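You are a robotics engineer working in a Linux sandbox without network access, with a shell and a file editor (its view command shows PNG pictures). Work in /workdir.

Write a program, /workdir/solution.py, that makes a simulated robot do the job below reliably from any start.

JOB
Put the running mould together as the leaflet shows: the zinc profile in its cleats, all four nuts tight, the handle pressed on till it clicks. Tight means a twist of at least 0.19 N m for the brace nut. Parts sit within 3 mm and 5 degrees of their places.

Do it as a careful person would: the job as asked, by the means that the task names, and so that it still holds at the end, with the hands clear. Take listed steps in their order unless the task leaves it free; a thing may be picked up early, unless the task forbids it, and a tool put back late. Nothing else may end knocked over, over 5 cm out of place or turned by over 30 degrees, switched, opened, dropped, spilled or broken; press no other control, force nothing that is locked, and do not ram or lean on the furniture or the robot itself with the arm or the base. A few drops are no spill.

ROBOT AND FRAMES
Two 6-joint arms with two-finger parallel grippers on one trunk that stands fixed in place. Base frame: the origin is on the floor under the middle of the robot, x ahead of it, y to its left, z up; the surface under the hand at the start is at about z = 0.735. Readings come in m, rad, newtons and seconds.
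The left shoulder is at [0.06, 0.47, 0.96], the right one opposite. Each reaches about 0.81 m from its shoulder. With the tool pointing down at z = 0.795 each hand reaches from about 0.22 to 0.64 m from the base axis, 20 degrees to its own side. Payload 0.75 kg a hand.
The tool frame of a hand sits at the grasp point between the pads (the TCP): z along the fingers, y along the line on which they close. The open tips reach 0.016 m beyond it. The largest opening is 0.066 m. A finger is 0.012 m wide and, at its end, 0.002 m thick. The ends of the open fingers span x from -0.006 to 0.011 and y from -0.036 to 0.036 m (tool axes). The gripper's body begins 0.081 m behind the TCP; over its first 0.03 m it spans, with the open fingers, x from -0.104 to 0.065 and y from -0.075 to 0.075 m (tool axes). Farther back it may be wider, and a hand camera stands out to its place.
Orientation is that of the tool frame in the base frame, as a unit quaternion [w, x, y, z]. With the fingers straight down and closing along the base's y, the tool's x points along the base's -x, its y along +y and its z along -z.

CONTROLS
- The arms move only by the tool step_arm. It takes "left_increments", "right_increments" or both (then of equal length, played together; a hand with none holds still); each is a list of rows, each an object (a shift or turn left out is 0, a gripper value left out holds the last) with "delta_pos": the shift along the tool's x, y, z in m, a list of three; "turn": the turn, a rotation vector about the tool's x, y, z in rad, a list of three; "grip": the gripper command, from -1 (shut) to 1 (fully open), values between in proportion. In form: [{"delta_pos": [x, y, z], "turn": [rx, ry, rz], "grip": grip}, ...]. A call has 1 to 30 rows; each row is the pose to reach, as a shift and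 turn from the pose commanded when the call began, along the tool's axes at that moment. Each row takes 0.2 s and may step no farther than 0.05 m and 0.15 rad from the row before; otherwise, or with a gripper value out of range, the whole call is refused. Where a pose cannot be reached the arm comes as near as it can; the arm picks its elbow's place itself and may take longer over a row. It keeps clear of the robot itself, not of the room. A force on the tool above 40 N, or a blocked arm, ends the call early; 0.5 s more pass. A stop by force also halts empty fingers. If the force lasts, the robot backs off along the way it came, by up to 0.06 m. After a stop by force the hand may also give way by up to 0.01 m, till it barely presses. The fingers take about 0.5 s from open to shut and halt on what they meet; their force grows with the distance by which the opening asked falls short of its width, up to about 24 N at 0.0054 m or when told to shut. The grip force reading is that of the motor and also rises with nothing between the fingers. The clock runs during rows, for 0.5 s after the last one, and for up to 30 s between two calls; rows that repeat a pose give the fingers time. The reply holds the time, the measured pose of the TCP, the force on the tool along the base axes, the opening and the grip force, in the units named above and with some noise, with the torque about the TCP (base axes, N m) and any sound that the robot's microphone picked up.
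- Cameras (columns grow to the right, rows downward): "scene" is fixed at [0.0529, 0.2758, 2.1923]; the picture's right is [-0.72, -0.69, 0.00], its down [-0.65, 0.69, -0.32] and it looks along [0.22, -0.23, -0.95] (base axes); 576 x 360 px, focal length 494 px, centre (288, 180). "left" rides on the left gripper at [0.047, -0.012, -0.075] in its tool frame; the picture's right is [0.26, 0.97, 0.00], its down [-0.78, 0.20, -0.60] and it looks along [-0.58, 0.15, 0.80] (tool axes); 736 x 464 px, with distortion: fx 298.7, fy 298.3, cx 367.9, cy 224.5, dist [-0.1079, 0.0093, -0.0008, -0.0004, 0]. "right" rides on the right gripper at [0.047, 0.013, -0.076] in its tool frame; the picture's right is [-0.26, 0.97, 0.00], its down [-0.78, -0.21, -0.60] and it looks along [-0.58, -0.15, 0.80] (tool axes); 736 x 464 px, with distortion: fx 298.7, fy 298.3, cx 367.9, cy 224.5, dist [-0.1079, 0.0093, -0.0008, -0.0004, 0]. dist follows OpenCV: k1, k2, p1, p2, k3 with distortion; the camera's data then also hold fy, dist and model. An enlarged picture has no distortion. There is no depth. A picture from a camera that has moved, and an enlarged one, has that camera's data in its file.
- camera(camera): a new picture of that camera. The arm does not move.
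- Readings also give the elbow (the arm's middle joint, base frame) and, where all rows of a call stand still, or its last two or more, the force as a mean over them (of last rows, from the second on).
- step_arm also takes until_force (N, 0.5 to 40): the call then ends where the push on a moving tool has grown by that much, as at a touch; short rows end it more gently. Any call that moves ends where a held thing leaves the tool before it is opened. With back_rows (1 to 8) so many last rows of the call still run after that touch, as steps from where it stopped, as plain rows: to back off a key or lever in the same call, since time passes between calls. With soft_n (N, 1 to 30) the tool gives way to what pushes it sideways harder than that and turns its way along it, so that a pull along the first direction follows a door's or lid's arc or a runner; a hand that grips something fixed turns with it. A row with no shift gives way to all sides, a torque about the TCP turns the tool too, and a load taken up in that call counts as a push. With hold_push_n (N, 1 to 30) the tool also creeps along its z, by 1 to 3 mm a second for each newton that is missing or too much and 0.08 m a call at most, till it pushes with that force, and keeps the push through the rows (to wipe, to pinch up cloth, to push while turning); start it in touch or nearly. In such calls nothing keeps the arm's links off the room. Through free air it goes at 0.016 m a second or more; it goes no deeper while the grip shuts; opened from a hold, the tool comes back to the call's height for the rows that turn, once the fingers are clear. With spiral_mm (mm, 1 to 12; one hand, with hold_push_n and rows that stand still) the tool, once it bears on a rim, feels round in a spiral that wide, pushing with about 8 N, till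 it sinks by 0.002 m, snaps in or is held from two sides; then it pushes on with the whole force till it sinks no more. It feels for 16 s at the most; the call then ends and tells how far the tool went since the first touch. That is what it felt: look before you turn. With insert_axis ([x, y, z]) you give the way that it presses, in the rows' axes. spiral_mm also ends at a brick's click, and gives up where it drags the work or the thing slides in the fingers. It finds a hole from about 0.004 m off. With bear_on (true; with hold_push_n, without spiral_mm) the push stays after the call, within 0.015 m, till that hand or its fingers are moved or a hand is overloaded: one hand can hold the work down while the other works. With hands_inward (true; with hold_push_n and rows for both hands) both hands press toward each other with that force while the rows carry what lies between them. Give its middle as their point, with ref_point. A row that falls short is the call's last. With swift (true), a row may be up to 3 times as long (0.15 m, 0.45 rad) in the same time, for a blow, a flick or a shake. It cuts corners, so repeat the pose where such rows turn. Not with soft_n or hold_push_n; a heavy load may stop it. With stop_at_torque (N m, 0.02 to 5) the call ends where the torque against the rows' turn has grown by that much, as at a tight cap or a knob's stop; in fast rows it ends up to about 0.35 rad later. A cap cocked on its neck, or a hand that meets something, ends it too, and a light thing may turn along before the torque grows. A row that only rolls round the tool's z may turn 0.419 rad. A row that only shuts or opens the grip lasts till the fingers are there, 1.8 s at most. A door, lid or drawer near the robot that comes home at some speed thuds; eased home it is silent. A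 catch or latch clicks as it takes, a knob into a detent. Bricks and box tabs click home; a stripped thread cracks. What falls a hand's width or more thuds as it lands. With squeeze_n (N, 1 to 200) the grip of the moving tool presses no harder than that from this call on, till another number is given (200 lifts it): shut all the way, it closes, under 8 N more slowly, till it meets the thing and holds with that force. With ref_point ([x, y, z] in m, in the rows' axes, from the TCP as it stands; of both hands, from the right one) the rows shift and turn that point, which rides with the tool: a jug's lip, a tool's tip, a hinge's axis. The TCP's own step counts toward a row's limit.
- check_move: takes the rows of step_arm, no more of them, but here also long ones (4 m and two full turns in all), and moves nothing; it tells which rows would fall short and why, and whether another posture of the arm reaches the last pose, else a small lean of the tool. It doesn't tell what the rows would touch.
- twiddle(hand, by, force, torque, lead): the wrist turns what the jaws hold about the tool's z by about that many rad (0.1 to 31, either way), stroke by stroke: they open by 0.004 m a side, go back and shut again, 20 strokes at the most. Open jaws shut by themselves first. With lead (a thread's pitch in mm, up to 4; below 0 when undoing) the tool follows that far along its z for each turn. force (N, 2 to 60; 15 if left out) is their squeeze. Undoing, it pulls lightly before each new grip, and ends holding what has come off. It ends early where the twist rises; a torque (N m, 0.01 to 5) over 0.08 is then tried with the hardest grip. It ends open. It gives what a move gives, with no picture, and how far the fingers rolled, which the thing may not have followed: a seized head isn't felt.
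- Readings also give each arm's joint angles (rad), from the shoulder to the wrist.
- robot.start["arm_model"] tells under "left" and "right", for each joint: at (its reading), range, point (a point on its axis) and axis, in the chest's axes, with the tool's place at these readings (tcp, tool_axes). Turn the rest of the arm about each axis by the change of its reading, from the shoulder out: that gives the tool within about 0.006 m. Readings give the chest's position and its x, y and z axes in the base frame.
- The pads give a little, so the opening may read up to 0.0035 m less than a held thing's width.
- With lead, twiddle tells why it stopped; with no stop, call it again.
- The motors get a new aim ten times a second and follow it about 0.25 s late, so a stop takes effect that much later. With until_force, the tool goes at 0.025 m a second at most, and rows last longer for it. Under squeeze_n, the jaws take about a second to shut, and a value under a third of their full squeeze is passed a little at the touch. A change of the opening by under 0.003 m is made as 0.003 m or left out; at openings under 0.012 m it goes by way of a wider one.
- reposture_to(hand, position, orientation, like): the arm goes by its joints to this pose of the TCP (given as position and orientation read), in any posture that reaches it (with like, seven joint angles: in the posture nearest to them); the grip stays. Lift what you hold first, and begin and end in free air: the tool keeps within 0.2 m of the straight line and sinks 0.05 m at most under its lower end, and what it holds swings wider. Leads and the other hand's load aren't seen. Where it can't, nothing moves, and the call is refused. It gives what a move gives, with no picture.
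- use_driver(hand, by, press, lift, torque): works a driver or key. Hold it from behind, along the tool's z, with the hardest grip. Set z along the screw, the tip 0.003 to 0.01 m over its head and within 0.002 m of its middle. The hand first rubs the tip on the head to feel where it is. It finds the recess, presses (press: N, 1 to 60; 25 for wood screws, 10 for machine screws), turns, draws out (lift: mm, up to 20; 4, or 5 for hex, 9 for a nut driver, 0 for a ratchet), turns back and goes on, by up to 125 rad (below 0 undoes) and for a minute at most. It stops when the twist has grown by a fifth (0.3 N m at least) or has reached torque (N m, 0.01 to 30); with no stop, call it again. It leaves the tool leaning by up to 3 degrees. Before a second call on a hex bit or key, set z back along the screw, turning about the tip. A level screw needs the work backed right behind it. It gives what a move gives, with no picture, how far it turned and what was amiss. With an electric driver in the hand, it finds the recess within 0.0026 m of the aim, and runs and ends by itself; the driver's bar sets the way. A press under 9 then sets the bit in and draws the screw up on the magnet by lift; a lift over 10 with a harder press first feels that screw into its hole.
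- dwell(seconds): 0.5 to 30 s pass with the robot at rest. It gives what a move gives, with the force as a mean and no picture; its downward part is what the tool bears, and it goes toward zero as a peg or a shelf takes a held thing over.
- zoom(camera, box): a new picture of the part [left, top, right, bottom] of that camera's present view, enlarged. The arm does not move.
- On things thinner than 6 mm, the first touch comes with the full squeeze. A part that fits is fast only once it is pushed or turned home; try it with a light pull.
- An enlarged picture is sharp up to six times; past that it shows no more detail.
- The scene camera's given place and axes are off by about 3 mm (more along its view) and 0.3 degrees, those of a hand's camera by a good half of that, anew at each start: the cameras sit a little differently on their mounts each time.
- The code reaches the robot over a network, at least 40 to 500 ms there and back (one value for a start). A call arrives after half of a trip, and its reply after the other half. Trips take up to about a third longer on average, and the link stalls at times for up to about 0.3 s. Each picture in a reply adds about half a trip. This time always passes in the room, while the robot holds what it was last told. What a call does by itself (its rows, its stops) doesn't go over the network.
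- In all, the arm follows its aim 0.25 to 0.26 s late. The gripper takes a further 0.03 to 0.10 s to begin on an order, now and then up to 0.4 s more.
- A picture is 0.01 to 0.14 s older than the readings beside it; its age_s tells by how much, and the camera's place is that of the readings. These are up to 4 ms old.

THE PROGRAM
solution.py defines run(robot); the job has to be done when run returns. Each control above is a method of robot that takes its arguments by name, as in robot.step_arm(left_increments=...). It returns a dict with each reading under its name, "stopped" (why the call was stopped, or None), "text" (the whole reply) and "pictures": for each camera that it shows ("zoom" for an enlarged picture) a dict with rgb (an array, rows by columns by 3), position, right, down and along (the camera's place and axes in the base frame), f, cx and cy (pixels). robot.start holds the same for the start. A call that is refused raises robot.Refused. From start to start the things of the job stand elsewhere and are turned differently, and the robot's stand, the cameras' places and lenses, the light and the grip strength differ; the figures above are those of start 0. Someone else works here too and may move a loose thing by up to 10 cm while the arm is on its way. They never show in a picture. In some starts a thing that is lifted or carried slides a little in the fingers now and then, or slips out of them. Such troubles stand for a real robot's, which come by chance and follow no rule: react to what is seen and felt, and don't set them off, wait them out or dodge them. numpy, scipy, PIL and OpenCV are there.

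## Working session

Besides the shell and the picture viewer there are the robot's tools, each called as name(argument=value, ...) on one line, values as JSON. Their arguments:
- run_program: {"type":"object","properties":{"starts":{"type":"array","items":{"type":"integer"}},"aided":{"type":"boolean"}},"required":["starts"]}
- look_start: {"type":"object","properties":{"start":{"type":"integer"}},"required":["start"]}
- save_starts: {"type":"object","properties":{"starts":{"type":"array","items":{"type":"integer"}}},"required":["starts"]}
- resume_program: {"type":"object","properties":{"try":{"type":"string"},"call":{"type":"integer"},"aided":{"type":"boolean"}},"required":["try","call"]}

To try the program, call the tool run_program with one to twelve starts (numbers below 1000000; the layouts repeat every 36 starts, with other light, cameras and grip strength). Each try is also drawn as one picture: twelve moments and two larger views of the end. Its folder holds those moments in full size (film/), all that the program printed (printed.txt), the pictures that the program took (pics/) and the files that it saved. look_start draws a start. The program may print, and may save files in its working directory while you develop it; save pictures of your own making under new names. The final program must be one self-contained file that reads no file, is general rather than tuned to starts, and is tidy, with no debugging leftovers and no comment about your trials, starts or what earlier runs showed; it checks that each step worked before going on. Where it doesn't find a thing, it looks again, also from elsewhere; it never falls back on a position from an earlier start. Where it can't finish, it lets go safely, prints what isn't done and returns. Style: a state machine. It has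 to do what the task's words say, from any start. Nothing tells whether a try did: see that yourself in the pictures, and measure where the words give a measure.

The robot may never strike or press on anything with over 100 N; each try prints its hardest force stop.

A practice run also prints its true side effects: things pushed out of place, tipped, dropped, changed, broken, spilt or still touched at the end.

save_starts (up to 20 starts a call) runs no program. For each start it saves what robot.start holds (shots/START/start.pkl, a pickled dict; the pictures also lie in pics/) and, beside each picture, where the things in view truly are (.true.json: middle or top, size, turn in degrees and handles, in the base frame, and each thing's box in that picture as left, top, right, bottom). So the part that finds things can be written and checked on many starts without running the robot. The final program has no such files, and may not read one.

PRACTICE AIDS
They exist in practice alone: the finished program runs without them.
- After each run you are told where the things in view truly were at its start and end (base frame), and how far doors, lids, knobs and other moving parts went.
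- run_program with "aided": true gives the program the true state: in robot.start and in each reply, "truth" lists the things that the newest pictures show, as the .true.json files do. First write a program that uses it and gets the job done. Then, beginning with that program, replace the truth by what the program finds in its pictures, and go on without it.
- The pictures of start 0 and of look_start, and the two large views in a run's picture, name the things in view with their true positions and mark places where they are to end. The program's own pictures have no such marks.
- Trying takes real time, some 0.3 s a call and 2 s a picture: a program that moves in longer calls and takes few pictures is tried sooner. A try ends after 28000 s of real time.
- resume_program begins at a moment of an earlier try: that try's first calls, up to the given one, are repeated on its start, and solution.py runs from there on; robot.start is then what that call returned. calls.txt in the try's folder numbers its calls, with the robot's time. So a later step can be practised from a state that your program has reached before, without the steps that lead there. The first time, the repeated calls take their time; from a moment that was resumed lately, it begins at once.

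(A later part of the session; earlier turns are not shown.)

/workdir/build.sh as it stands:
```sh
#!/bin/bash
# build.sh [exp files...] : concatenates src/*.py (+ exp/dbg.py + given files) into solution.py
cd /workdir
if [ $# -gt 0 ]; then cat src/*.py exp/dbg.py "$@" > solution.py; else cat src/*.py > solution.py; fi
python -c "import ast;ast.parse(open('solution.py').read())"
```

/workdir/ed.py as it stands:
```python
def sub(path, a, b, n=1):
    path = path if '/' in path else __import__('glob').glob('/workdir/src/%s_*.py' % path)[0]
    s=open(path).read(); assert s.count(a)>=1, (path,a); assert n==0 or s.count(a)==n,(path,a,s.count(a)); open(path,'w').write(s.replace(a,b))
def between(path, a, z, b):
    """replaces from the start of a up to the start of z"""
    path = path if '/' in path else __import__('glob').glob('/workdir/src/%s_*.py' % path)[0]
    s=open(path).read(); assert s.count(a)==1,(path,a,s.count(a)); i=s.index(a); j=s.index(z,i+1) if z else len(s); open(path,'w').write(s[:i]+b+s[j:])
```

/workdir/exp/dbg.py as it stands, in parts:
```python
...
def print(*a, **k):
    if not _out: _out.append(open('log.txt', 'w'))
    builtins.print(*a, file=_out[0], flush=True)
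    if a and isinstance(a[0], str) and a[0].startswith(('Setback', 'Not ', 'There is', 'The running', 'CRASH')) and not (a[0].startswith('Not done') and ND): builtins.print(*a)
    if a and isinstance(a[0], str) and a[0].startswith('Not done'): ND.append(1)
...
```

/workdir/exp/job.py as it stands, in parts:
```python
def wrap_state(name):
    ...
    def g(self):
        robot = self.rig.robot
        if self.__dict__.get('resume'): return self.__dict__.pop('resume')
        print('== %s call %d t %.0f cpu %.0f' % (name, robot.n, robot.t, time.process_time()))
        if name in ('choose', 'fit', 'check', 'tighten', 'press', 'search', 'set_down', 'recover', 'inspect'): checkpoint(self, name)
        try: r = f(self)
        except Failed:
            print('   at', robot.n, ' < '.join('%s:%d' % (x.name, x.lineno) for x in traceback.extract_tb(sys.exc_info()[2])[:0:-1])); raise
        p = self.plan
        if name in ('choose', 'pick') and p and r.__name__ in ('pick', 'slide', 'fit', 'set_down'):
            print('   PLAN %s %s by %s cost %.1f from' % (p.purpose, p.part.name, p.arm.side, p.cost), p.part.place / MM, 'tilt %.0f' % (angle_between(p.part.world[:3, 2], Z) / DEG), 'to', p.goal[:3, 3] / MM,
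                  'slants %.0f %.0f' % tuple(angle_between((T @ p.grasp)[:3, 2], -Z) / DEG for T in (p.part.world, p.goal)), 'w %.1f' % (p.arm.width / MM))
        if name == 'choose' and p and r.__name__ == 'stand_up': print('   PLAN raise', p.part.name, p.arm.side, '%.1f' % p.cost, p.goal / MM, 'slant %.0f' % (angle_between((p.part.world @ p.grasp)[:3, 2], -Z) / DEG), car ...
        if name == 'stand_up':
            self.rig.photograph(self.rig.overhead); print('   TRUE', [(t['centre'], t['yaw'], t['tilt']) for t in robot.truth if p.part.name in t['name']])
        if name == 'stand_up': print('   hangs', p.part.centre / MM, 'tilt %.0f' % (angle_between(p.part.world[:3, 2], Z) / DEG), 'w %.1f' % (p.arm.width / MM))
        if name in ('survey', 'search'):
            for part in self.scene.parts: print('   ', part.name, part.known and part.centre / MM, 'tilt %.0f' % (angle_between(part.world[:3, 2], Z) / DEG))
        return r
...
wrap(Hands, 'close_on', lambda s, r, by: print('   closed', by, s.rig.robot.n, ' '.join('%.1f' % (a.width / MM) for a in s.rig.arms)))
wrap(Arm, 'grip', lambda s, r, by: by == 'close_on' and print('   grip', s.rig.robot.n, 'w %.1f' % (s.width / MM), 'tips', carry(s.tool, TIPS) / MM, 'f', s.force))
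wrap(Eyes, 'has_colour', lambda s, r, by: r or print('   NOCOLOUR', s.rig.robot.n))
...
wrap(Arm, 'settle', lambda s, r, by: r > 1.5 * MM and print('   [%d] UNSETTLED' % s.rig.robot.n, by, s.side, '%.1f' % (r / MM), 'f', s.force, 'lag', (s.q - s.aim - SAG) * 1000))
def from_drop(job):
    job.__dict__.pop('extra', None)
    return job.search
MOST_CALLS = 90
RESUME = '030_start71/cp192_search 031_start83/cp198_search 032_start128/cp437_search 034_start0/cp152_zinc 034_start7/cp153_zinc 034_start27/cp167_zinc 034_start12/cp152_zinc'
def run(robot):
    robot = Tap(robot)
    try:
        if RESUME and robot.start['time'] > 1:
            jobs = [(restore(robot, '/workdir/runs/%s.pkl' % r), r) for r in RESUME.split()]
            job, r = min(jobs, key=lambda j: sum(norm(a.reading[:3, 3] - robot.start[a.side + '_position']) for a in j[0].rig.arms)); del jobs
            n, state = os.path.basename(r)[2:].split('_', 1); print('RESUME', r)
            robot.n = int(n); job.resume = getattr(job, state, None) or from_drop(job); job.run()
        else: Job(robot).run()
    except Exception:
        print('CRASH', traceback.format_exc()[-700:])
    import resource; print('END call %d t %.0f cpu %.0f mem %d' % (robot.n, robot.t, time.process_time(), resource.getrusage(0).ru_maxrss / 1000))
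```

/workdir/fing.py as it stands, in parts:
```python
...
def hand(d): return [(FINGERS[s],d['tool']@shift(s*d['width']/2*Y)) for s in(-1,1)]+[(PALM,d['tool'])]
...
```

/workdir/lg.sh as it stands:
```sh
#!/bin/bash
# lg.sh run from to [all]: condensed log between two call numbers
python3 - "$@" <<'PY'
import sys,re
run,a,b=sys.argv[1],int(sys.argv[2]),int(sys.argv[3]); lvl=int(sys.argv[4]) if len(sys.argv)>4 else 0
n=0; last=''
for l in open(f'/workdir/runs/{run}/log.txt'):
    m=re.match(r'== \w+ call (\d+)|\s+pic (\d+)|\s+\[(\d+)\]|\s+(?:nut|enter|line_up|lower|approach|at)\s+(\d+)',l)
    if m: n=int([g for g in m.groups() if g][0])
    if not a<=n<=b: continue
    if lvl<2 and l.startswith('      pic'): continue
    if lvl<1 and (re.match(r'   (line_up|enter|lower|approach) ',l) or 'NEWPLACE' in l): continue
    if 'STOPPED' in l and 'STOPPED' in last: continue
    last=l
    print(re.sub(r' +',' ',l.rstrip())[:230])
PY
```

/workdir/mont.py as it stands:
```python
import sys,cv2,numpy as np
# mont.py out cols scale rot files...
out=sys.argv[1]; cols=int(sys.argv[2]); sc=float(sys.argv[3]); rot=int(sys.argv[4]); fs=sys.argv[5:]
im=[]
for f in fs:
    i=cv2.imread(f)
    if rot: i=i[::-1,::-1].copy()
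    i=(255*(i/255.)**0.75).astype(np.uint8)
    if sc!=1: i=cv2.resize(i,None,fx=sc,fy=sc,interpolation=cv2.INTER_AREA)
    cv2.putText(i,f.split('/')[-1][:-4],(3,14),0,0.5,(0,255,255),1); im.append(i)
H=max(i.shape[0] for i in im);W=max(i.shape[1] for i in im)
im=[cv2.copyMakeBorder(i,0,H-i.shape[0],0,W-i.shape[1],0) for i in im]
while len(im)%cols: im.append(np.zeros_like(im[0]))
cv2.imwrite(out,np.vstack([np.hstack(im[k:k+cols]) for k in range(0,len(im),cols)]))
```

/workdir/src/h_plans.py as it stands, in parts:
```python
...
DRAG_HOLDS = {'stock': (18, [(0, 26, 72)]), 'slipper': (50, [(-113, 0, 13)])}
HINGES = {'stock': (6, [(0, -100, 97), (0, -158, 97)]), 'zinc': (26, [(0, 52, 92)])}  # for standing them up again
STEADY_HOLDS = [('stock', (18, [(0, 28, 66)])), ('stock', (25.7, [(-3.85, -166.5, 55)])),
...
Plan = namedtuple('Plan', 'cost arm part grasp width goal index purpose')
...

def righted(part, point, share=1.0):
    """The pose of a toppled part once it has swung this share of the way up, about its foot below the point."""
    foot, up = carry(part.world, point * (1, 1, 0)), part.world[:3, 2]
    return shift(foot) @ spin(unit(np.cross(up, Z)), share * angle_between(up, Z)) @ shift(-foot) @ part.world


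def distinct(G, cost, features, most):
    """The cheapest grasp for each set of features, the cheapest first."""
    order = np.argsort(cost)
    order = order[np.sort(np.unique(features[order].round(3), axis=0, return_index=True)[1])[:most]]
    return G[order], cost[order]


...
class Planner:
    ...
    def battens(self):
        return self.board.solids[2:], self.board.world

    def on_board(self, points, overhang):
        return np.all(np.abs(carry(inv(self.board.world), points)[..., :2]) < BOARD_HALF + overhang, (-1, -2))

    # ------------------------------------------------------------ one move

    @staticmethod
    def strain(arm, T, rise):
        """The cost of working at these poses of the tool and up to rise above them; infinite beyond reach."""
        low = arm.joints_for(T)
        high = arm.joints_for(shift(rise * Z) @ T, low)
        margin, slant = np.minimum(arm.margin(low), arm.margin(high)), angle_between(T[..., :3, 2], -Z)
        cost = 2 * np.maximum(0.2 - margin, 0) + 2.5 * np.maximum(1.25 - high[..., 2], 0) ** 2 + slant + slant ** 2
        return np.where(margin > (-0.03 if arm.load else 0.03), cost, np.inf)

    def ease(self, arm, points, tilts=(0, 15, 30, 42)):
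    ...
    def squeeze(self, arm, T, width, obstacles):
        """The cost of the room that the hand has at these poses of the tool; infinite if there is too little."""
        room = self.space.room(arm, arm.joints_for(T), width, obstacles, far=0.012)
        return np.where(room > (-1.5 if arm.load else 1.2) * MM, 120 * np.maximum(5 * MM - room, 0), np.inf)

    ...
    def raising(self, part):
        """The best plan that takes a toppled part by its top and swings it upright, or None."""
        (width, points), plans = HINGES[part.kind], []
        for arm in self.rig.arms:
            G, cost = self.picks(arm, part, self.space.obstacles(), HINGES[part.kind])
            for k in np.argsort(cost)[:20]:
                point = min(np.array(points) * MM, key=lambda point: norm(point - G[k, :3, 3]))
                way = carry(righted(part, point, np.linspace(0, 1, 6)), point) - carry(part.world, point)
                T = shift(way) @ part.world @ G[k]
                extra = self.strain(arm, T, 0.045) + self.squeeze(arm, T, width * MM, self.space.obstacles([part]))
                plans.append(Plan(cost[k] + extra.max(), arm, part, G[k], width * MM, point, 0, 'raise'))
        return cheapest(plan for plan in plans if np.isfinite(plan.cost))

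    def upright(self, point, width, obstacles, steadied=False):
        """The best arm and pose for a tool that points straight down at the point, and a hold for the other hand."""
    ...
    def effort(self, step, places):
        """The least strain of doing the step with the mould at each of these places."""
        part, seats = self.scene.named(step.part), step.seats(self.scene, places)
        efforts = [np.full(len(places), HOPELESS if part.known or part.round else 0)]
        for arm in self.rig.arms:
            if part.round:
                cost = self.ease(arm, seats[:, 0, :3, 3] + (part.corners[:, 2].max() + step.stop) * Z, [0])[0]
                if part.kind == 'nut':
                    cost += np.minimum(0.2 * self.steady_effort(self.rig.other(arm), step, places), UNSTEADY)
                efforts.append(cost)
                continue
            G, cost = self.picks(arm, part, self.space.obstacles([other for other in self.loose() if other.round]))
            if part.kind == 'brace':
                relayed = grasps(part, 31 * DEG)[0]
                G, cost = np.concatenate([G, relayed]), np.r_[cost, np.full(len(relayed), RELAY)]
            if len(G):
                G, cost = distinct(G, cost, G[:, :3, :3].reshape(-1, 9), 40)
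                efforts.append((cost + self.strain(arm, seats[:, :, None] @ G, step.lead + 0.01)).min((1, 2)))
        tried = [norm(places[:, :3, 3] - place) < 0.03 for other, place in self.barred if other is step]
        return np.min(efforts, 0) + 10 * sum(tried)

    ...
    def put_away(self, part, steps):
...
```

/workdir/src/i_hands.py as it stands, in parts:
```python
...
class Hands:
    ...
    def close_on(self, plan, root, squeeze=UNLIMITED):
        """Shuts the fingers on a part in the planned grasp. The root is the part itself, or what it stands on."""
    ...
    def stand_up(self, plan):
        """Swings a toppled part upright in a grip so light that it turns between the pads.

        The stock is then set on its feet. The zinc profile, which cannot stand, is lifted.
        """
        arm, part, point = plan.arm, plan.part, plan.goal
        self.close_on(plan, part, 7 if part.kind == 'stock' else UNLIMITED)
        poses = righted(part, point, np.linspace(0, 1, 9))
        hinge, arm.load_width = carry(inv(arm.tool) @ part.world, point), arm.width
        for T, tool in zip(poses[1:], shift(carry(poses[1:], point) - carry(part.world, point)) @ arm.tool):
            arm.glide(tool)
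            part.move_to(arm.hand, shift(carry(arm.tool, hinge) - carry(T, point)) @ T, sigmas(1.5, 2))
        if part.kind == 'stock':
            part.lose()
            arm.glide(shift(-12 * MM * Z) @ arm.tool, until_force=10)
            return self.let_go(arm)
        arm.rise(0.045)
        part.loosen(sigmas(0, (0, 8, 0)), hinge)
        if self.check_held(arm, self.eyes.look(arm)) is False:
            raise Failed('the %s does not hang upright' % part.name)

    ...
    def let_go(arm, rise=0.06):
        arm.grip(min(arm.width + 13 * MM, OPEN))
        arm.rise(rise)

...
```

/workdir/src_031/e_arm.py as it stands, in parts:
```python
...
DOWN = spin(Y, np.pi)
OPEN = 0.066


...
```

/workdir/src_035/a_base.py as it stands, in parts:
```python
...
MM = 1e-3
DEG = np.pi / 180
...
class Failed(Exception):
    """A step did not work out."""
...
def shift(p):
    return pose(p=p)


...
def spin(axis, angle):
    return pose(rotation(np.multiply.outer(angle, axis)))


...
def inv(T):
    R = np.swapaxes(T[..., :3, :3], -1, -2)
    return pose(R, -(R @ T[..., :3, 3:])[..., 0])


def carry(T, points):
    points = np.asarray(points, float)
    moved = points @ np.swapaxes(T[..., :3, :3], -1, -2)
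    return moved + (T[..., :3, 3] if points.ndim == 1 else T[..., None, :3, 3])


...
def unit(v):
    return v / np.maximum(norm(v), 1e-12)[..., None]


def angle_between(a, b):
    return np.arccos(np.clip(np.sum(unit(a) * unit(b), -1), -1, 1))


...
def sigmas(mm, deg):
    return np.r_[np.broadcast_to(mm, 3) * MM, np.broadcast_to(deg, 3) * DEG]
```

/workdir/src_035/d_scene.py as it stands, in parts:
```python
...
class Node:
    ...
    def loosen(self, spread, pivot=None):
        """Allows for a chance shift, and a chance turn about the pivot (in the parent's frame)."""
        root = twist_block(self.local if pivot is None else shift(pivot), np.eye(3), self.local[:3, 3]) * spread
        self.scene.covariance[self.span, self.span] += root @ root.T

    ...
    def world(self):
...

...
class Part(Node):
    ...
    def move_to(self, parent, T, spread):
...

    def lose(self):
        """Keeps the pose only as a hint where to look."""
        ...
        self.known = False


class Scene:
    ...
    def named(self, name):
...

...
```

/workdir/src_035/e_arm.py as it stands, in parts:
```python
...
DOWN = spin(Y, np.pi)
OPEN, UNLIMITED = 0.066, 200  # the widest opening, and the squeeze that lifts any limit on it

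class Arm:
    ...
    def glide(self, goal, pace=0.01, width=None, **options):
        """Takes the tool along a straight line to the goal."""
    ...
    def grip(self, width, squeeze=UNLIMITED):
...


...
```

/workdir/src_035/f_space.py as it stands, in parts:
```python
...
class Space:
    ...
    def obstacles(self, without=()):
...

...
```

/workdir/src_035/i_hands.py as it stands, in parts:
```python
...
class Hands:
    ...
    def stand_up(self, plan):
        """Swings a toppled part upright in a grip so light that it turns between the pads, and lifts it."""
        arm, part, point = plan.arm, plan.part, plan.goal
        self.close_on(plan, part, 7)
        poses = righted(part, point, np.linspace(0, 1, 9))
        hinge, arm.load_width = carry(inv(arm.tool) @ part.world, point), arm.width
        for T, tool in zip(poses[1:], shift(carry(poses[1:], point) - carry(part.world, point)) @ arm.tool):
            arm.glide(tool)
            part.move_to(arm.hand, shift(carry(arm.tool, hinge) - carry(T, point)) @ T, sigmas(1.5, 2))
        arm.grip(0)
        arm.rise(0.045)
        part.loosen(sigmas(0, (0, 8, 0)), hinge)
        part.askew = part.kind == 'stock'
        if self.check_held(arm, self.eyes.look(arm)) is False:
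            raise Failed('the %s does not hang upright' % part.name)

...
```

View /workdir/m.png

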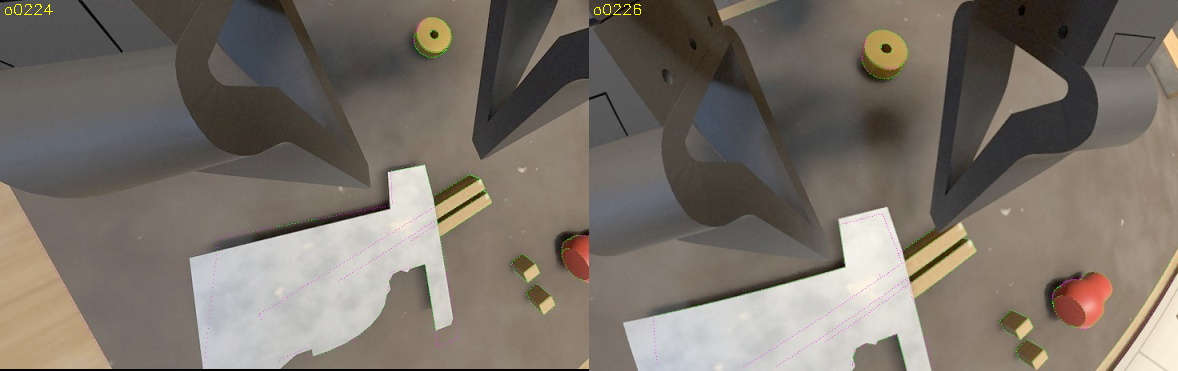

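```bash
cd /workdir && python - <<'E'
from ed import *
sub('i', "self.close_on(plan, part, 7 if part.kind == 'stock' else UNLIMITED)", "self.close_on(plan, part, 7)")
sub('i', '''            part.move_to(arm.hand, shift(carry(arm.tool, hinge) - carry(T, point)) @ T, sigmas(1.5, 2))
''', '''            part.move_to(arm.hand, shift(carry(arm.tool, hinge) - carry(T, point)) @ T, sigmas(1.5, 2))
            if part.kind == 'zinc' and T[2, 2] > 0.5 and arm.squeeze < UNLIMITED:
                arm.grip(0)
''')
sub('i', "            if part.round:\n                part.lose()\n            raise Failed('the fingers", "            if part.round or plan.purpose == 'raise':\n                part.lose()\n            raise Failed('the fingers")
sub('exp/job.py', "by == 'close_on' and", "by in ('close_on', 'stand_up') and")
E
./build.sh exp/job.py
```

```text
(no output)
```

resume_program(try="031_start83", call=198, aided=true)

```text
start 83: the program ran to its end; ended at 489 s after 32 calls; force stops 0; side effects: none; picture: runs/039_start83/film.png
truly, at the start (base frame, m): stock middle [0.536, -0.41, 0.797], turned -90.0 degrees; zinc profile middle [0.456, -0.385, 0.795], turned -90.0 degrees; pillar middle [0.355, 0.355, 0.774], turned 90.0 degrees; long brace middle [0.545, 0.21, 0.757], turned -89.0 degrees; pillar middle [0.475, 0.096, 0.774], turned -161.0 degrees; short brace middle [0.485, 0.21, 0.757], turned -92.0 degrees; brace nut middle [0.488, 0.341, 0.752], turned 8.0 degrees; brace nut middle [0.297, -0.104, 0.752], turned 80.0 degrees; brace nut middle [0.34, -0.293, 0.752], turned -167.0 degrees; brace nut middle [0.458, -0.147, 0.752], turned 74.0 degrees; red handle middle [0.546, -0.252, 0.758], turned -17.0 degrees; slipper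 middle [0.445, -0.02, 0.797], turned -90.0 degrees; running mould work board middle [0.45, -0.09, 0.749], turned -90.0 degrees
truly, at the end (base frame, m): stock middle [0.363, -0.01, 0.797], turned -90.0 degrees; zinc profile middle [0.432, -0.416, 0.761], turned -108.0 degrees; pillar middle [0.355, 0.355, 0.774], turned 90.0 degrees; long brace middle [0.545, 0.21, 0.757], turned -89.0 degrees; pillar middle [0.291, 0.279, 0.774], turned -58.0 degrees; short brace middle [0.485, 0.21, 0.757], turned -92.0 degrees; brace nut middle [0.488, 0.341, 0.752], turned 8.0 degrees; brace nut middle [0.297, -0.104, 0.752], turned 80.0 degrees; brace nut middle [0.34, -0.293, 0.752], turned -167.0 degrees; brace nut middle [0.458, -0.147, 0.752], turned 74.0 degrees; red handle middle [0.546, -0.251, 0.758], turned -17.0 degrees
Setback in stand_up: the zinc slipped out of the fingers
There is no way to get on with the zinc profile in its cleats
Not done: the zinc profile in its cleats
```

```bash
cd /workdir; ./lg.sh 039_start83 198 400 1 | grep -v "^ [a-z ]* \[\|^== rec\|^== cho\|^Setb\|^ at\|^Not" | cut -c1-170 | grep -v "NEWPLACE [^z]" | head -50
```

```text
== search call 198 t 392 cpu 1
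 [201] NEWPLACE zinc profile [ 428. -414. 759.] -104.0 108
 PLAN raise zinc right 7.0 [ 0. 52. 92.] slant 33 [ 2.5 0. 18.5]
== stand_up call 205 t 405 cpu 29
 grip 216 w 25.2 tips [ 406.1 -351.4 747.2] f [-2.1 -1.5 6.2]
 closed stand_up 216 45.6 25.2
 [217] STOPPED step_arm: stopped in row 5 (right hand): the held thing left the tool; the commanded pose is now the measured one
== search call 221 t 463 cpu 30
There is no way to get on with the zinc profile in its cleats
== give_up call 228 t 480 cpu 33
END call 230 t 489 cpu 33 mem 210
```

resume_program(try="034_start12", call=152, aided=true)

```text
start 12: the program ran to its end; ended at 507 s after 91 calls; force stops 0; side effects: none; picture: runs/040_start12/film.png
truly, at the start (base frame, m): stock middle [0.586, -0.26, 0.797], turned -90.0 degrees; zinc profile middle [0.506, -0.235, 0.795], turned -90.0 degrees; pillar middle [0.387, 0.193, 0.774], turned 167.0 degrees; long brace middle [0.595, 0.36, 0.757], turned -89.0 degrees; pillar middle [0.412, 0.431, 0.774], turned -76.0 degrees; short brace middle [0.535, 0.36, 0.757], turned -92.0 degrees; brace nut middle [0.462, 0.502, 0.752], turned 40.0 degrees; brace nut middle [0.368, 0.068, 0.752], turned -170.0 degrees; brace nut middle [0.463, -0.159, 0.752], turned 63.0 degrees; brace nut middle [0.649, -0.287, 0.752], turned 178.0 degrees; red handle middle [0.449, -0.073, 0.758], turned -17.0 degrees; slipper middle [0.495, 0.13, 0.797], turned -90.0 degrees; running mould work board middle [0.5, 0.06, 0.749], turned -90.0 degrees
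truly, at the end (base frame, m): stock middle [0.586, -0.26, 0.797], turned -90.0 degrees; zinc profile middle [0.464, -0.236, 0.758], turned -80.0 degrees; pillar middle [0.354, 0.218, 0.754], turned -127.0 degrees; long brace middle [0.37, 0.169, 0.749], turned -177.0 degrees; pillar middle [0.412, 0.431, 0.774], turned -76.0 degrees; short brace middle [0.492, 0.226, 0.755], turned -141.0 degrees; brace nut middle [0.462, 0.502, 0.752], turned 40.0 degrees; brace nut middle [0.501, 0.47, 0.752], turned -91.0 degrees; brace nut middle [0.445, -0.154, 0.756], turned 86.0 degrees; brace nut middle [0.649, -0.287, 0.752], turned 178.0 degrees; running mould work board middle [0.5, 0.06, 0.749], turned -90.0 degrees; slipper middle [0.415, 0.055, 0.797], turned -90.0 degrees
CRASH 
    picture = self.picture(arm, point, radius)
  File "solution.py", line 1133, in picture
    return self.rig.photograph(arm) if point is None else self.rig.enlarge(arm, point, radius)
           ~~~~~~~~~~~~~~~~~~~^^^^^
  File "solution.py", line 891, in photograph
    return Picture(self.call('camera', camera=arm.side)['pictures'][arm.side], arm)
                   ~~~~~~~~~^^^^^^^^^^^^^^^^^^^^^^^^^^^
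  File "solution.py", line 880, in call
    reply = getattr(self.robot, control)(**arguments)
  File "solution.py", line 2736, in f
    if s.made > MOST_CALLS: raise RuntimeError('too many calls')
                            ^^^^^^^^^^^^^^^^^^^^^^^^^^^^^^^^^^^^
RuntimeError: too many calls
```

```bash
cd /workdir; ./lg.sh 040_start12 0 400 1 | grep -v "^ [a-z ]* \[\|^== rec\|^== cho\|^ at\|^Not" | cut -c1-170 | grep -v "NEWPLACE [^z]" | head -50
```

```text
RESUME 034_start12/cp152_zinc
== search call 152 t 314 cpu 1
 PLAN ferry nut by left cost 1.8 from [369.7 71. 743.7] tilt 0 to [500.2 473.1 744.2] slants 0 0 w 52.4
== pick call 158 t 326 cpu 54
 grip 169 w 24.2 tips [369.3 70.5 750.4] f [0.1 0.8 5.2]
 closed pick 169 24.2 19.2
 PLAN ferry nut by left cost 0.1 from [368.3 71. 787.4] tilt 2 to [500.2 473.1 744.2] slants 1 2 w 24.2
== set_down call 171 t 378 cpu 55
 PLAN ferry handle by right cost 4.1 from [457. -49.6 754.1] tilt 81 to [ 661.6 -369.1 745.8] slants 29 44 w 19.2
== pick call 185 t 400 cpu 60
 grip 197 w 29.5 tips [449.9 -74.6 752.7] f [-6.6 -5.7 2.3]
 closed pick 197 37.2 29.5
 PLAN ferry handle by right cost 1.3 from [456.9 -48. 802.4] tilt 81 to [ 661.6 -369.1 745.8] slants 29 44 w 29.5
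== set_down call 199 t 426 cpu 61
 PLAN ferry slipper by left cost 1.0 from [496.9 133.4 744.1] tilt 0 to [418.6 57.7 744.2] slants 15 15 w 37.2
== pick call 212 t 450 cpu 66
 [224] UNSETTLED close_on left 1.6 f [-8.9 8.4 0.5] lag [ -2.2 -15.2 18.8 3.7 -11.6 4.7]
 grip 225 w 49.6 tips [551.6 132.9 750.7] f [-1. 1.3 0.8]
 closed pick 225 49.6 42.5
 PLAN ferry slipper by left cost 0.6 from [494.3 135.7 782.1] tilt 1 to [418.6 57.7 744.2] slants 14 14 w 49.6
== set_down call 227 t 476 cpu 67
 PLAN fit stock by right cost 0.8 from [ 592.1 -187.1 744.2] tilt 0 to [417.8 57.5 744.3] slants 8 7 w 42.5
== pick call 239 t 493 cpu 72
CRASH
 picture = self.picture(arm, point, radius)
 File "solution.py", line 1133, in picture
 return self.rig.photograph(arm) if point is None else self.rig.enlarge(arm, point, radius)
 ~~~~~~~~~~~~~~~~~~~^^^^^
 File "solution.py", line 891, in photograph
 return Picture(self.call('camera', camera=arm.side)['pictures'][arm.side], arm)
 ~~~~~~~~~^^^^^^^^^^^^^^^^^^^^^^^^^^^
 File "solution.py", line 880, in call
 reply = getattr(self.robot, control)(**arguments)
 File "solution.py", line 2736, in f
 if s.made > MOST_CALLS: raise RuntimeError('too many calls')
 ^^^^^^^^^^^^^^^^^^^^^^^^^^^^^^^^^^^^
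RuntimeError: too many calls

END call 243 t 506 cpu 72 mem 217
```

```bash
cd /workdir && python - <<'E'
from ed import *
between('exp/job.py', "def from_drop(job):", "MOST_CALLS", '''def from_drop(job):
    name = job.__dict__.pop('extra')[2]
    job.steps = [s for s in job.steps if s.part == name]
    def choose():
        part = job.scene.named(name)
        if not part.known: return job.search
        if part.held:
            job.plan = job.planner.put_away(part, job.steps); print('put away', bool(job.plan))
            return job.plan and job.set_down
        if part.world[2, 2] > .9: return print('UPRIGHT', part.centre / MM, 'tilt %.0f' % (angle_between(part.world[:3, 2], Z) / DEG))
        job.plan = p = job.planner.raising(part)
        if not p: return print('NO PLAN')
        print('   PLAN raise tilt %.0f' % (angle_between(part.world[:3, 2], Z) / DEG), p.arm.side, '%.1f' % p.cost, carry(part.world, p.goal) / MM, 'slant %.0f' % (angle_between((p.part.world @ p.grasp)[:3, 2], -Z) / DEG), carry(inv(p.grasp), p.goal) / MM)
        return job.stand_up
    job.choose = choose
    return job.search
''')
sub('exp/job.py', "034_start12/cp152_zinc'", "034_start12/cp152_zinc 034_start0/cp172_stock 034_start4/cp147_stock 034_start14/cp148_stock 034_start2/cp174_stock 034_start21/cp161_stock'")
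sub('exp/job.py', "traceback.format_exc()[-700:]", "traceback.format_exc()[-700:] if 'too many' not in traceback.format_exc() else 'cap'")
E
./build.sh exp/job.py; cat > sh.sh <<'E'
./lg.sh $1 0 9999 1 | grep -v "^ [a-z ]* \[\|^== rec\|^== cho\|^ at\|^Not" | cut -c1-170 | grep -v "NEWPLACE [^zs]\|NEWPLACE s[lh]" | head -${2:-40}
E
chmod +x sh.sh
```

```text
(no output)
```

resume_program(try="034_start12", call=152, aided=true)

```text
start 12: the program ran to its end; ended at 314 s after 0 calls; force stops 0; side effects: none; picture: runs/041_start12/film.png
truly, at the start (base frame, m): stock middle [0.586, -0.26, 0.797], turned -90.0 degrees; zinc profile middle [0.506, -0.235, 0.795], turned -90.0 degrees; pillar middle [0.387, 0.193, 0.774], turned 167.0 degrees; long brace middle [0.595, 0.36, 0.757], turned -89.0 degrees; pillar middle [0.412, 0.431, 0.774], turned -76.0 degrees; short brace middle [0.535, 0.36, 0.757], turned -92.0 degrees; brace nut middle [0.462, 0.502, 0.752], turned 40.0 degrees; brace nut middle [0.368, 0.068, 0.752], turned -170.0 degrees; brace nut middle [0.463, -0.159, 0.752], turned 63.0 degrees; brace nut middle [0.649, -0.287, 0.752], turned 178.0 degrees; red handle middle [0.449, -0.073, 0.758], turned -17.0 degrees; slipper middle [0.495, 0.13, 0.797], turned -90.0 degrees; running mould work board middle [0.5, 0.06, 0.749], turned -90.0 degrees
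truly, at the end (base frame, m): stock middle [0.586, -0.26, 0.797], turned -90.0 degrees; zinc profile middle [0.464, -0.236, 0.758], turned -80.0 degrees; pillar middle [0.354, 0.218, 0.754], turned -127.0 degrees; long brace middle [0.37, 0.168, 0.749], turned -177.0 degrees; pillar middle [0.412, 0.431, 0.774], turned -76.0 degrees; short brace middle [0.506, 0.204, 0.763], turned -129.0 degrees; brace nut middle [0.462, 0.502, 0.752], turned 40.0 degrees; brace nut middle [0.368, 0.068, 0.752], turned -170.0 degrees; brace nut middle [0.445, -0.154, 0.756], turned 86.0 degrees; brace nut middle [0.649, -0.287, 0.752], turned 178.0 degrees; red handle middle [0.449, -0.073, 0.758], turned -17.0 degrees; running mould work board middle [0.5, 0.06, 0.749], turned -90.0 degrees
CRASH , state), 'wb')).dump(job); rig.robot = robot
    ~~~~~~~~~~~~~~~~~~~~~~~~~~~~~~~~~~~~~~~~~~~~~~~~~~~~^^^^^
AttributeError: Can't get local object 'from_drop.<locals>.choose'

During handling of the above exception, another exception occurred:

Traceback (most recent call last):
  File "solution.py", line 2869, in run
    robot.n = int(n); job.resume = getattr(job, state, None) or from_drop(job); job.run()
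                                                                                ~~~~~~~^^
  File "solution.py", line 2472, in run
    except (Failed, self.rig.robot.Refused) as trouble:
                    ^^^^^^^^^^^^^^^^^^^^^^
AttributeError: 'NoneType' object has no attribute 'Refused'
```

```bash
cd /workdir; ./sh.sh 041_start12
```

```text
RESUME 034_start12/cp152_zinc
== search call 152 t 314 cpu 1
CRASH , state), 'wb')).dump(job); rig.robot = robot
 ~~~~~~~~~~~~~~~~~~~~~~~~~~~~~~~~~~~~~~~~~~~~~~~~~~~~^^^^^
AttributeError: Can't get local object 'from_drop.<locals>.choose'

During handling of the above exception, another exception occurred:

Traceback (most recent call last):
 File "solution.py", line 2869, in run
 robot.n = int(n); job.resume = getattr(job, state, None) or from_drop(job); job.run()
 ~~~~~~~^^
 File "solution.py", line 2472, in run
 except (Failed, self.rig.robot.Refused) as trouble:
 ^^^^^^^^^^^^^^^^^^^^^^
AttributeError: 'NoneType' object has no attribute 'Refused'

END call 152 t 314 cpu 1 mem 147
```

```bash
cd /workdir && python - <<'E'
from ed import *
sub('exp/job.py', "'recover', 'inspect'): checkpoint", "'recover', 'inspect') and 'choose' not in vars(self): checkpoint")
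E
./build.sh exp/job.py
```

```text
(no output)
```

resume_program(try="034_start12", call=152, aided=true)

```text
start 12: the program ran to its end; ended at 516 s after 91 calls; force stops 0; side effects: horse profile is still touched; picture: runs/042_start12/film.png
truly, at the start (base frame, m): stock middle [0.586, -0.26, 0.797], turned -90.0 degrees; zinc profile middle [0.506, -0.235, 0.795], turned -90.0 degrees; pillar middle [0.387, 0.193, 0.774], turned 167.0 degrees; long brace middle [0.595, 0.36, 0.757], turned -89.0 degrees; pillar middle [0.412, 0.431, 0.774], turned -76.0 degrees; short brace middle [0.535, 0.36, 0.757], turned -92.0 degrees; brace nut middle [0.462, 0.502, 0.752], turned 40.0 degrees; brace nut middle [0.368, 0.068, 0.752], turned -170.0 degrees; brace nut middle [0.463, -0.159, 0.752], turned 63.0 degrees; brace nut middle [0.649, -0.287, 0.752], turned 178.0 degrees; red handle middle [0.449, -0.073, 0.758], turned -17.0 degrees; slipper middle [0.495, 0.13, 0.797], turned -90.0 degrees; running mould work board middle [0.5, 0.06, 0.749], turned -90.0 degrees
truly, at the end (base frame, m): stock middle [0.586, -0.26, 0.797], turned -90.0 degrees; zinc profile middle [0.505, -0.233, 0.83], turned -89.0 degrees; pillar middle [0.354, 0.218, 0.754], turned -127.0 degrees; long brace middle [0.37, 0.168, 0.749], turned -177.0 degrees; pillar middle [0.412, 0.431, 0.774], turned -76.0 degrees; short brace middle [0.506, 0.204, 0.763], turned -129.0 degrees; brace nut middle [0.462, 0.502, 0.752], turned 40.0 degrees; brace nut middle [0.368, 0.068, 0.752], turned -170.0 degrees; brace nut middle [0.445, -0.154, 0.756], turned 86.0 degrees; brace nut middle [0.649, -0.287, 0.752], turned 178.0 degrees; red handle middle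 [0.449, -0.072, 0.758], turned -17.0 degrees; running mould work board middle [0.5, 0.06, 0.749], turned -90.0 degrees; slipper middle [0.495, 0.13, 0.797], turned -90.0 degrees
Setback in stand_up: the fingers did not get hold of the zinc
Setback in stand_up: the zinc does not hang upright
Setback in set_down: the zinc is not in the fingers as it should be
CRASH cap
```

```bash
cd /workdir; ./sh.sh 042_start12
```

```text
RESUME 034_start12/cp152_zinc
== search call 152 t 314 cpu 1
 PLAN raise tilt 78 right 4.6 [ 496.7 -173.9 764.4] slant 5 [ 2.5 0. 18.5]
== stand_up call 158 t 326 cpu 51
 grip 167 w 18.9 tips [ 494.2 -168.5 762.2] f [-6.9 -1.3 7.1]
Setback in stand_up: the fingers did not get hold of the zinc
== search call 170 t 377 cpu 52
 [172] NEWPLACE zinc profile [ 447. -239. 745.] -76.0 90
 PLAN raise tilt 90 right 5.6 [ 475.9 -175.2 744.4] slant 0 [ 2.5 0. 18.5]
== stand_up call 176 t 391 cpu 77
 grip 186 w 26.0 tips [ 477.9 -174.3 742.7] f [-3.8 -2.3 4.7]
 closed stand_up 186 65.4 26.0
 grip 190 w 25.1 tips [ 465.7 -176.3 796.1] f [ 8.1 4.9 -3.4]
Setback in stand_up: the zinc does not hang upright
put away True
== set_down call 198 t 450 cpu 79
 approach 205 [-0. -1.1 43.9 -0.5 -1.1 44.6] turn [-0.3 0.3 -0.2] q3 1.11 f [-6.7 -3.6 -0.7]
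 line_up 208 [-0.1 -1.4 26.2 -0.7 -1.4 26.7] turn [-0.2 0.2 -0.3] q3 1.16 f [3.3 0.9 3.6]
Setback in set_down: the zinc is not in the fingers as it should be
put away True
== set_down call 216 t 479 cpu 84
 approach 224 [-64.9 -5.3 64. -62. -5.3 64.1] turn [-0.7 38.3 1.3] q3 1.14 f [ 7.7 5.2 -1. ]
 line_up 227 [ 4. 3. 28.2 3.6 3.1 25.5] turn [ 1.3 -1.7 -0.2] q3 1.78 f [ 7.8 7. -3.5]
 line_up 235 [-5.2 0.6 17.2 -3.8 0.6 17. ] turn [0.1 3.4 0.7] q3 1.77 f [-6.2 -5.4 -0.4]
CRASH cap
END call 243 t 515 cpu 89 mem 243
```

```bash
cd /workdir && ./lg.sh 042_start12 186 245 2 | grep "pic" | cut -c1-120; R=runs/042_start12; python mont.py m.png 3 0.6 0 $R/o0198.jpg $R/o0204.jpg $R/o0205.jpg $R/o0223.jpg $R/o0224.jpg $R/o0234.jpg
```

```text
 pic 197 r f298 boar:0.90 zinc:0.15 slip:0.63 hand:1.00 nut:0.23 nut:0.85
 pic 202 l f298 boar:0.84 leaf:0.23 stoc:0.89 zinc:0.23 hand:1.00 nut:0.23 nut:0.67
 pic 203 r f298 boar:0.98 zinc:0.23 slip:0.81 long:0.13 shor:0.92 hand:0.87 pill:1.00
 pic 204 l f673 boar:0.73 stoc:0.81 zinc:0.23 nut:0.23 nut:0.63
 pic 205 r f298 boar:0.98 zinc:0.23 slip:0.81 shor:0.92 hand:0.87 pill:1.00
 pic 207 l f676 boar:0.70 stoc:0.86 zinc:0.23 nut:0.23 nut:0.49
 pic 208 r f298 boar:0.98 zinc:0.21 slip:0.87 shor:0.91 hand:0.58 nut:0.07
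 pic 213 l f675 boar:0.71 stoc:0.89 zinc:0.23 nut:0.23
 pic 214 r f298 boar:0.97 zinc:0.23 slip:0.89 shor:0.88 hand:0.64 nut:0.13
 pic 221 l f298 boar:0.88 leaf:0.23 stoc:0.82 zinc:0.23 hand:1.00 nut:0.23 nut:0.67
 pic 222 r f298 boar:0.99 zinc:0.45 slip:0.81 long:0.06 shor:0.93 hand:0.78 nut:0.57 pill:1.00
 pic 223 l f662 boar:0.73 stoc:0.76 zinc:0.23 nut:0.23 nut:0.67
 pic 224 r f298 boar:0.99 zinc:0.23 slip:0.81 long:0.04 shor:0.93 hand:0.76 nut:0.55 pill:1.00
 pic 226 l f664 boar:0.75 stoc:0.85 zinc:0.50 nut:0.23 nut:0.67
 pic 227 r f298 boar:0.91 stoc:0.82 leaf:0.88 zinc:0.61 slip:0.70 shor:0.91 nut:0.23 pill:1.00
 pic 234 l f668 boar:0.74 stoc:0.76 zinc:0.23 nut:0.23
 pic 235 r f298 boar:0.88 stoc:0.82 leaf:0.96 zinc:0.23 slip:0.74 shor:0.95 pill:0.01 nut:0.23
 pic 242 l f665 boar:0.72 stoc:0.81 zinc:0.47 nut:0.23[ WARN:0@0.008] global loadsave.cpp:275 findDecoder imread_('runs/042_start12/o0198.jpg'): can't open/read file: check file path/integrity
Traceback (most recent call last):
  File "/workdir/mont.py", line 8, in <module>
    i=(255*(i/255.)**0.75).astype(np.uint8)
            ~^~~~~
TypeError: unsupported operand type(s) for /: 'NoneType' and 'float'
```

View /workdir/m.png

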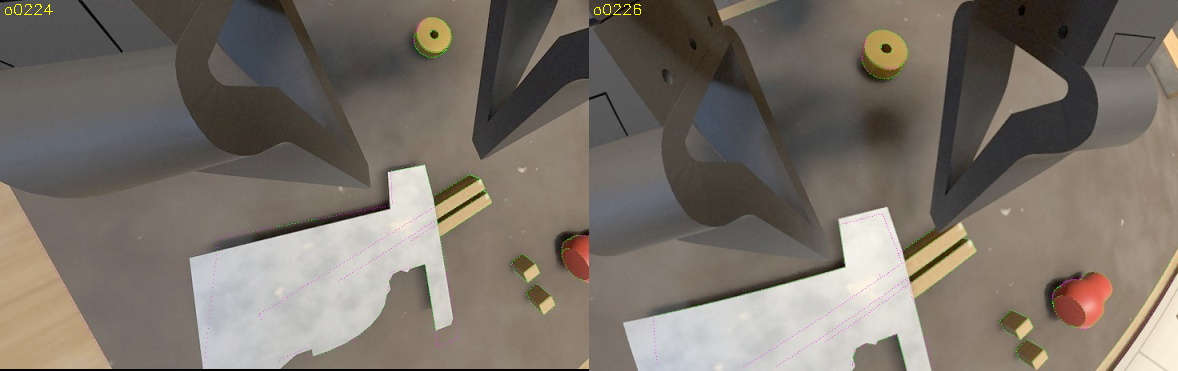

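```bash
cd /workdir && R=runs/042_start12; python mont.py m.png 3 0.6 0 $R/o0197.jpg $R/o0204.jpg $R/o0205.jpg $R/o0226.jpg $R/o0227.jpg $R/o0234.jpg
```

```text
(no output)
```

View /workdir/m.png

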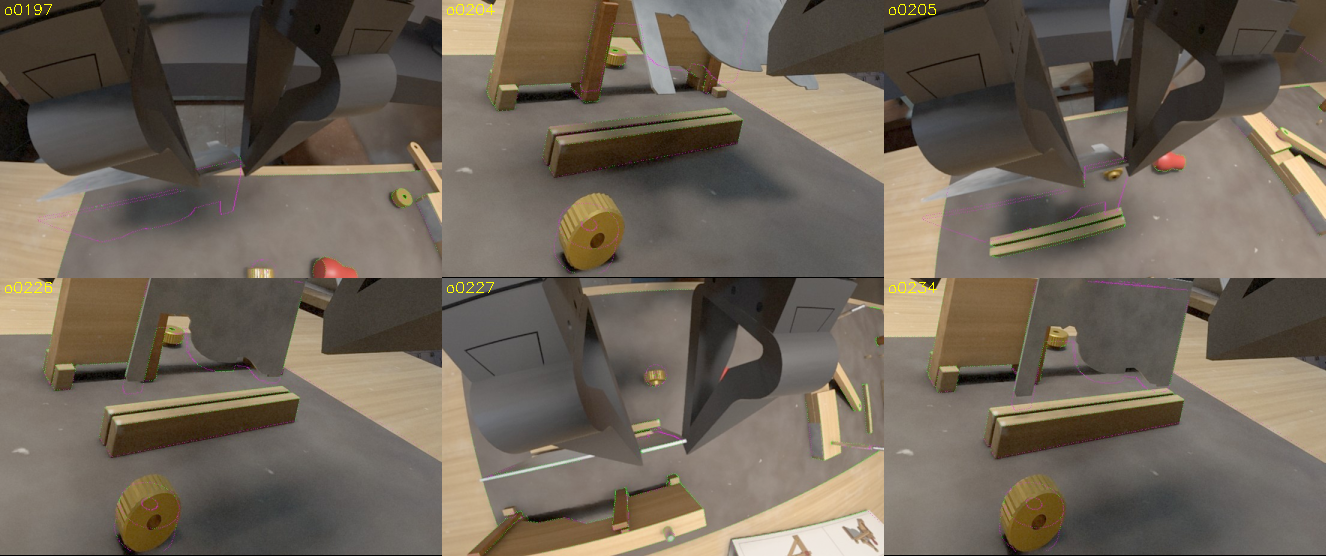

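```bash
cd /workdir && python - <<'E'
from ed import *
between('h', "def righted(part, point, share=1.0):", "def distinct(", '''def swing(part, point, tool):
    """Poses of a toppled part as it swings up about its foot, those of the tool at its point, and which are firm.

    The part turns between the pads at first. The zinc profile is soon held firmly, lifted, and turned with the tool.
    """
    foot, up = carry(part.world, point * (1, 1, 0)), part.world[:3, 2]
    turns = spin(unit(np.cross(up, Z)), np.linspace(0, angle_between(up, Z), 10))
    poses = shift(foot) @ turns @ shift(-foot) @ part.world
    tools = shift(carry(poses, point) - carry(part.world, point)) @ tool
    firm = (poses[:, 2, 2] > 0.45) & (part.kind == 'zinc')
    if firm.any():
        grasp = inv(poses[firm][0]) @ tools[firm][0]
        poses[firm] = shift(np.outer(np.minimum(np.arange(firm.sum()), 2) * 0.015, Z)) @ poses[firm]
        tools[firm] = poses[firm] @ grasp
    return poses, tools, firm


''')
sub('h', '''                way = carry(righted(part, point, np.linspace(0, 1, 6)), point) - carry(part.world, point)
                T = shift(way) @ part.world @ G[k]
                extra = self.strain(arm, T, 0.045) + self.squeeze(arm, T, width * MM, self.space.obstacles([part]))
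''', '''                T = swing(part, point, part.world @ G[k])[1]
                extra = self.strain(arm, T, 0.02) + self.squeeze(arm, T, width * MM, self.space.obstacles([part]))
                extra[-1] += 3 * angle_between(T[-1, :3, 2], -Z) ** 2 * (part.kind == 'zinc')
''')
sub('h', "for k in np.argsort(cost)[:20]:\n                point", "for k in np.argsort(cost)[:40]:\n                point")
sub('h', "Plan(cost[k] + extra.max(), arm", "Plan(cost[k] + extra[:-1].max() + extra[-1], arm")
between('i', '''        """Swings a toppled part upright in a grip''', '''    @staticmethod
    def take(''', '''        """Swings a toppled part upright. The stock is set on its feet; the zinc profile stays in the hand."""
        arm, part, point = plan.arm, plan.part, plan.goal
        self.close_on(plan, part, LIGHT)
        arm.load_width = arm.width
        for T, tool, firm in zip(*swing(part, point, arm.tool)):
            arm.glide(tool)
            part.move_to(arm.hand, arm.tool @ inv(tool) @ T, sigmas(3, 2))
            if firm and arm.squeeze == LIGHT:
                arm.grip(0)
        if part.kind == 'zinc':
            return part.loosen(sigmas(0, (0, 8, 0)), carry(part.local, point))
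        part.lose()
        arm.glide(shift(-12 * MM * Z) @ arm.tool, until_force=10)
        self.let_go(arm)

''')
sub('e', "OPEN, UNLIMITED = 0.066, 200  # the widest opening, and the squeeze that lifts any limit on it", "OPEN = 0.066\nLIGHT, UNLIMITED = 7, 200  # N of squeeze: so little that a part turns between the pads, and no limit")
sub('exp/job.py', "MOST_CALLS = 90", "MOST_CALLS = 130")
E
./build.sh exp/job.py
```

```text
(no output)
```

resume_program(try="034_start12", call=152, aided=true)

```text
start 12: the program ran to its end; ended at 640 s after 131 calls; force stops 0; side effects: horse profile is still touched; picture: runs/043_start12/film.png
truly, at the start (base frame, m): stock middle [0.586, -0.26, 0.797], turned -90.0 degrees; zinc profile middle [0.506, -0.235, 0.795], turned -90.0 degrees; pillar middle [0.387, 0.193, 0.774], turned 167.0 degrees; long brace middle [0.595, 0.36, 0.757], turned -89.0 degrees; pillar middle [0.412, 0.431, 0.774], turned -76.0 degrees; short brace middle [0.535, 0.36, 0.757], turned -92.0 degrees; brace nut middle [0.462, 0.502, 0.752], turned 40.0 degrees; brace nut middle [0.368, 0.068, 0.752], turned -170.0 degrees; brace nut middle [0.463, -0.159, 0.752], turned 63.0 degrees; brace nut middle [0.649, -0.287, 0.752], turned 178.0 degrees; red handle middle [0.449, -0.073, 0.758], turned -17.0 degrees; slipper middle [0.495, 0.13, 0.797], turned -90.0 degrees; running mould work board middle [0.5, 0.06, 0.749], turned -90.0 degrees
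truly, at the end (base frame, m): stock middle [0.586, -0.26, 0.797], turned -90.0 degrees; zinc profile middle [0.507, -0.235, 0.815], turned -90.0 degrees; pillar middle [0.354, 0.218, 0.754], turned -127.0 degrees; long brace middle [0.37, 0.169, 0.749], turned -177.0 degrees; pillar middle [0.412, 0.431, 0.774], turned -76.0 degrees; short brace middle [0.506, 0.204, 0.763], turned -129.0 degrees; brace nut middle [0.462, 0.502, 0.752], turned 40.0 degrees; brace nut middle [0.368, 0.068, 0.752], turned -170.0 degrees; brace nut middle [0.445, -0.154, 0.756], turned 86.0 degrees; brace nut middle [0.649, -0.287, 0.752], turned 178.0 degrees; red handle middle [0.449, -0.072, 0.758], turned -17.0 degrees; running mould work board middle [0.5, 0.06, 0.749], turned -90.0 degrees; slipper middle [0.495, 0.13, 0.797], turned -90.0 degrees; leaflet middle [0.859, 0.097, 0.868], turned -106.0 degrees
Setback in stand_up: the fingers did not get hold of the zinc
Setback in stand_up: the fingers did not get hold of the zinc
CRASH cap
```

```bash
cd /workdir; ./sh.sh 043_start12
```

```text
RESUME 034_start12/cp152_zinc
== search call 152 t 314 cpu 1
 PLAN raise tilt 78 right 10.0 [ 496.2 -174.2 764.4] slant 11 [ 2.5 0. 18.5]
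== stand_up call 182 t 454 cpu 126
 grip 193 w 35.0 tips [ 497.6 -175.7 762.7] f [ 2. -0.2 10.8]
Setback in stand_up: the fingers did not get hold of the zinc
== search call 196 t 485 cpu 127
 PLAN raise tilt 78 right 10.3 [ 496.5 -174.1 764.5] slant 10 [ 2.5 0. 18.5]
== stand_up call 202 t 496 cpu 148
 grip 215 w 15.8 tips [ 494.5 -175.5 763.4] f [-2.9 -1.3 12.7]
Setback in stand_up: the fingers did not get hold of the zinc
== search call 217 t 541 cpu 148
 [219] NEWPLACE zinc profile [ 449. -242. 745.] -77.0 90
 PLAN raise tilt 89 right 13.6 [ 479.1 -179.5 744.5] slant 1 [ 2.5 0. 18.5]
== stand_up call 223 t 552 cpu 167
 grip 235 w 26.0 tips [ 481.6 -179.6 742.9] f [-4.7 -2.9 4.8]
 closed stand_up 235 65.4 26.0
 grip 240 w 25.4 tips [ 471.3 -180.9 791. ] f [ 8.2 6.1 -4. ]
 TRUE [([0.405, -0.251, 0.83], -77.0, 9)]
put away True
== set_down call 247 t 604 cpu 168
 approach 254 [10.9 0.1 47.5 10.4 0.1 46.1] turn [ 0.7 -8. -0.3] q3 1.94 f [-2.7 -4.6 1.7]
 line_up 257 [-2.8 -1. 25.2 -3. -1. 24.8] turn [ 0.2 0.2 -0.1] q3 1.89 f [-5.9 -6.2 2.5]
 line_up 264 [-0. 0.3 21. -0.1 0.3 20.9] turn [ 0. -0. -0.] q3 1.88 f [-2. -2.9 0.7]
 enter 267 [ 1.3 -0.5 20.6 0.9 -0.5 20.5] turn [ 0.1 -0.1 -0.2] q3 1.88 f [-2.3 -1.2 2.7]
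 enter 270 [ 1.8 -0.9 19.5 1.6 -0.9 19.5] turn [ 0. 0. -0.1] q3 1.88 f [-1.2 -2.8 3.1]
 enter 273 [ 1.7 -0.6 19.6 2. -0.6 19.6] turn [0. 0.2 0.1] q3 1.88 f [-2.4 -3.9 4. ]
 enter 276 [ 1.7 -0. 19.6 1.6 -0. 19.4] turn [ 0.1 0.1 -0. ] q3 1.88 f [-2. -3.2 4.2]
 enter 279 [ 1.8 0. 19.6 1.6 0. 19.6] turn [-0. 0.1 -0.1] q3 1.88 f [-1.4 -2.1 4.6]
 enter 282 [ 1.8 0.2 19.7 1.2 0.2 19.8] turn [-0.1 -0.5 -0.3] q3 1.88 f [-2.5 -5.1 3.6]
CRASH cap
END call 283 t 640 cpu 174 mem 271
```

```bash
cd /workdir && python - <<'E'
from ed import *
sub('h', "'zinc': (26, [(0, 52, 92)])}", "'zinc': (26, [(0, 52, 92), (0, 52, 97)])}")
sub('exp/job.py', "MOST_CALLS = 130", "MOST_CALLS = 150")
E
./build.sh exp/job.py
```

```text
(no output)
```

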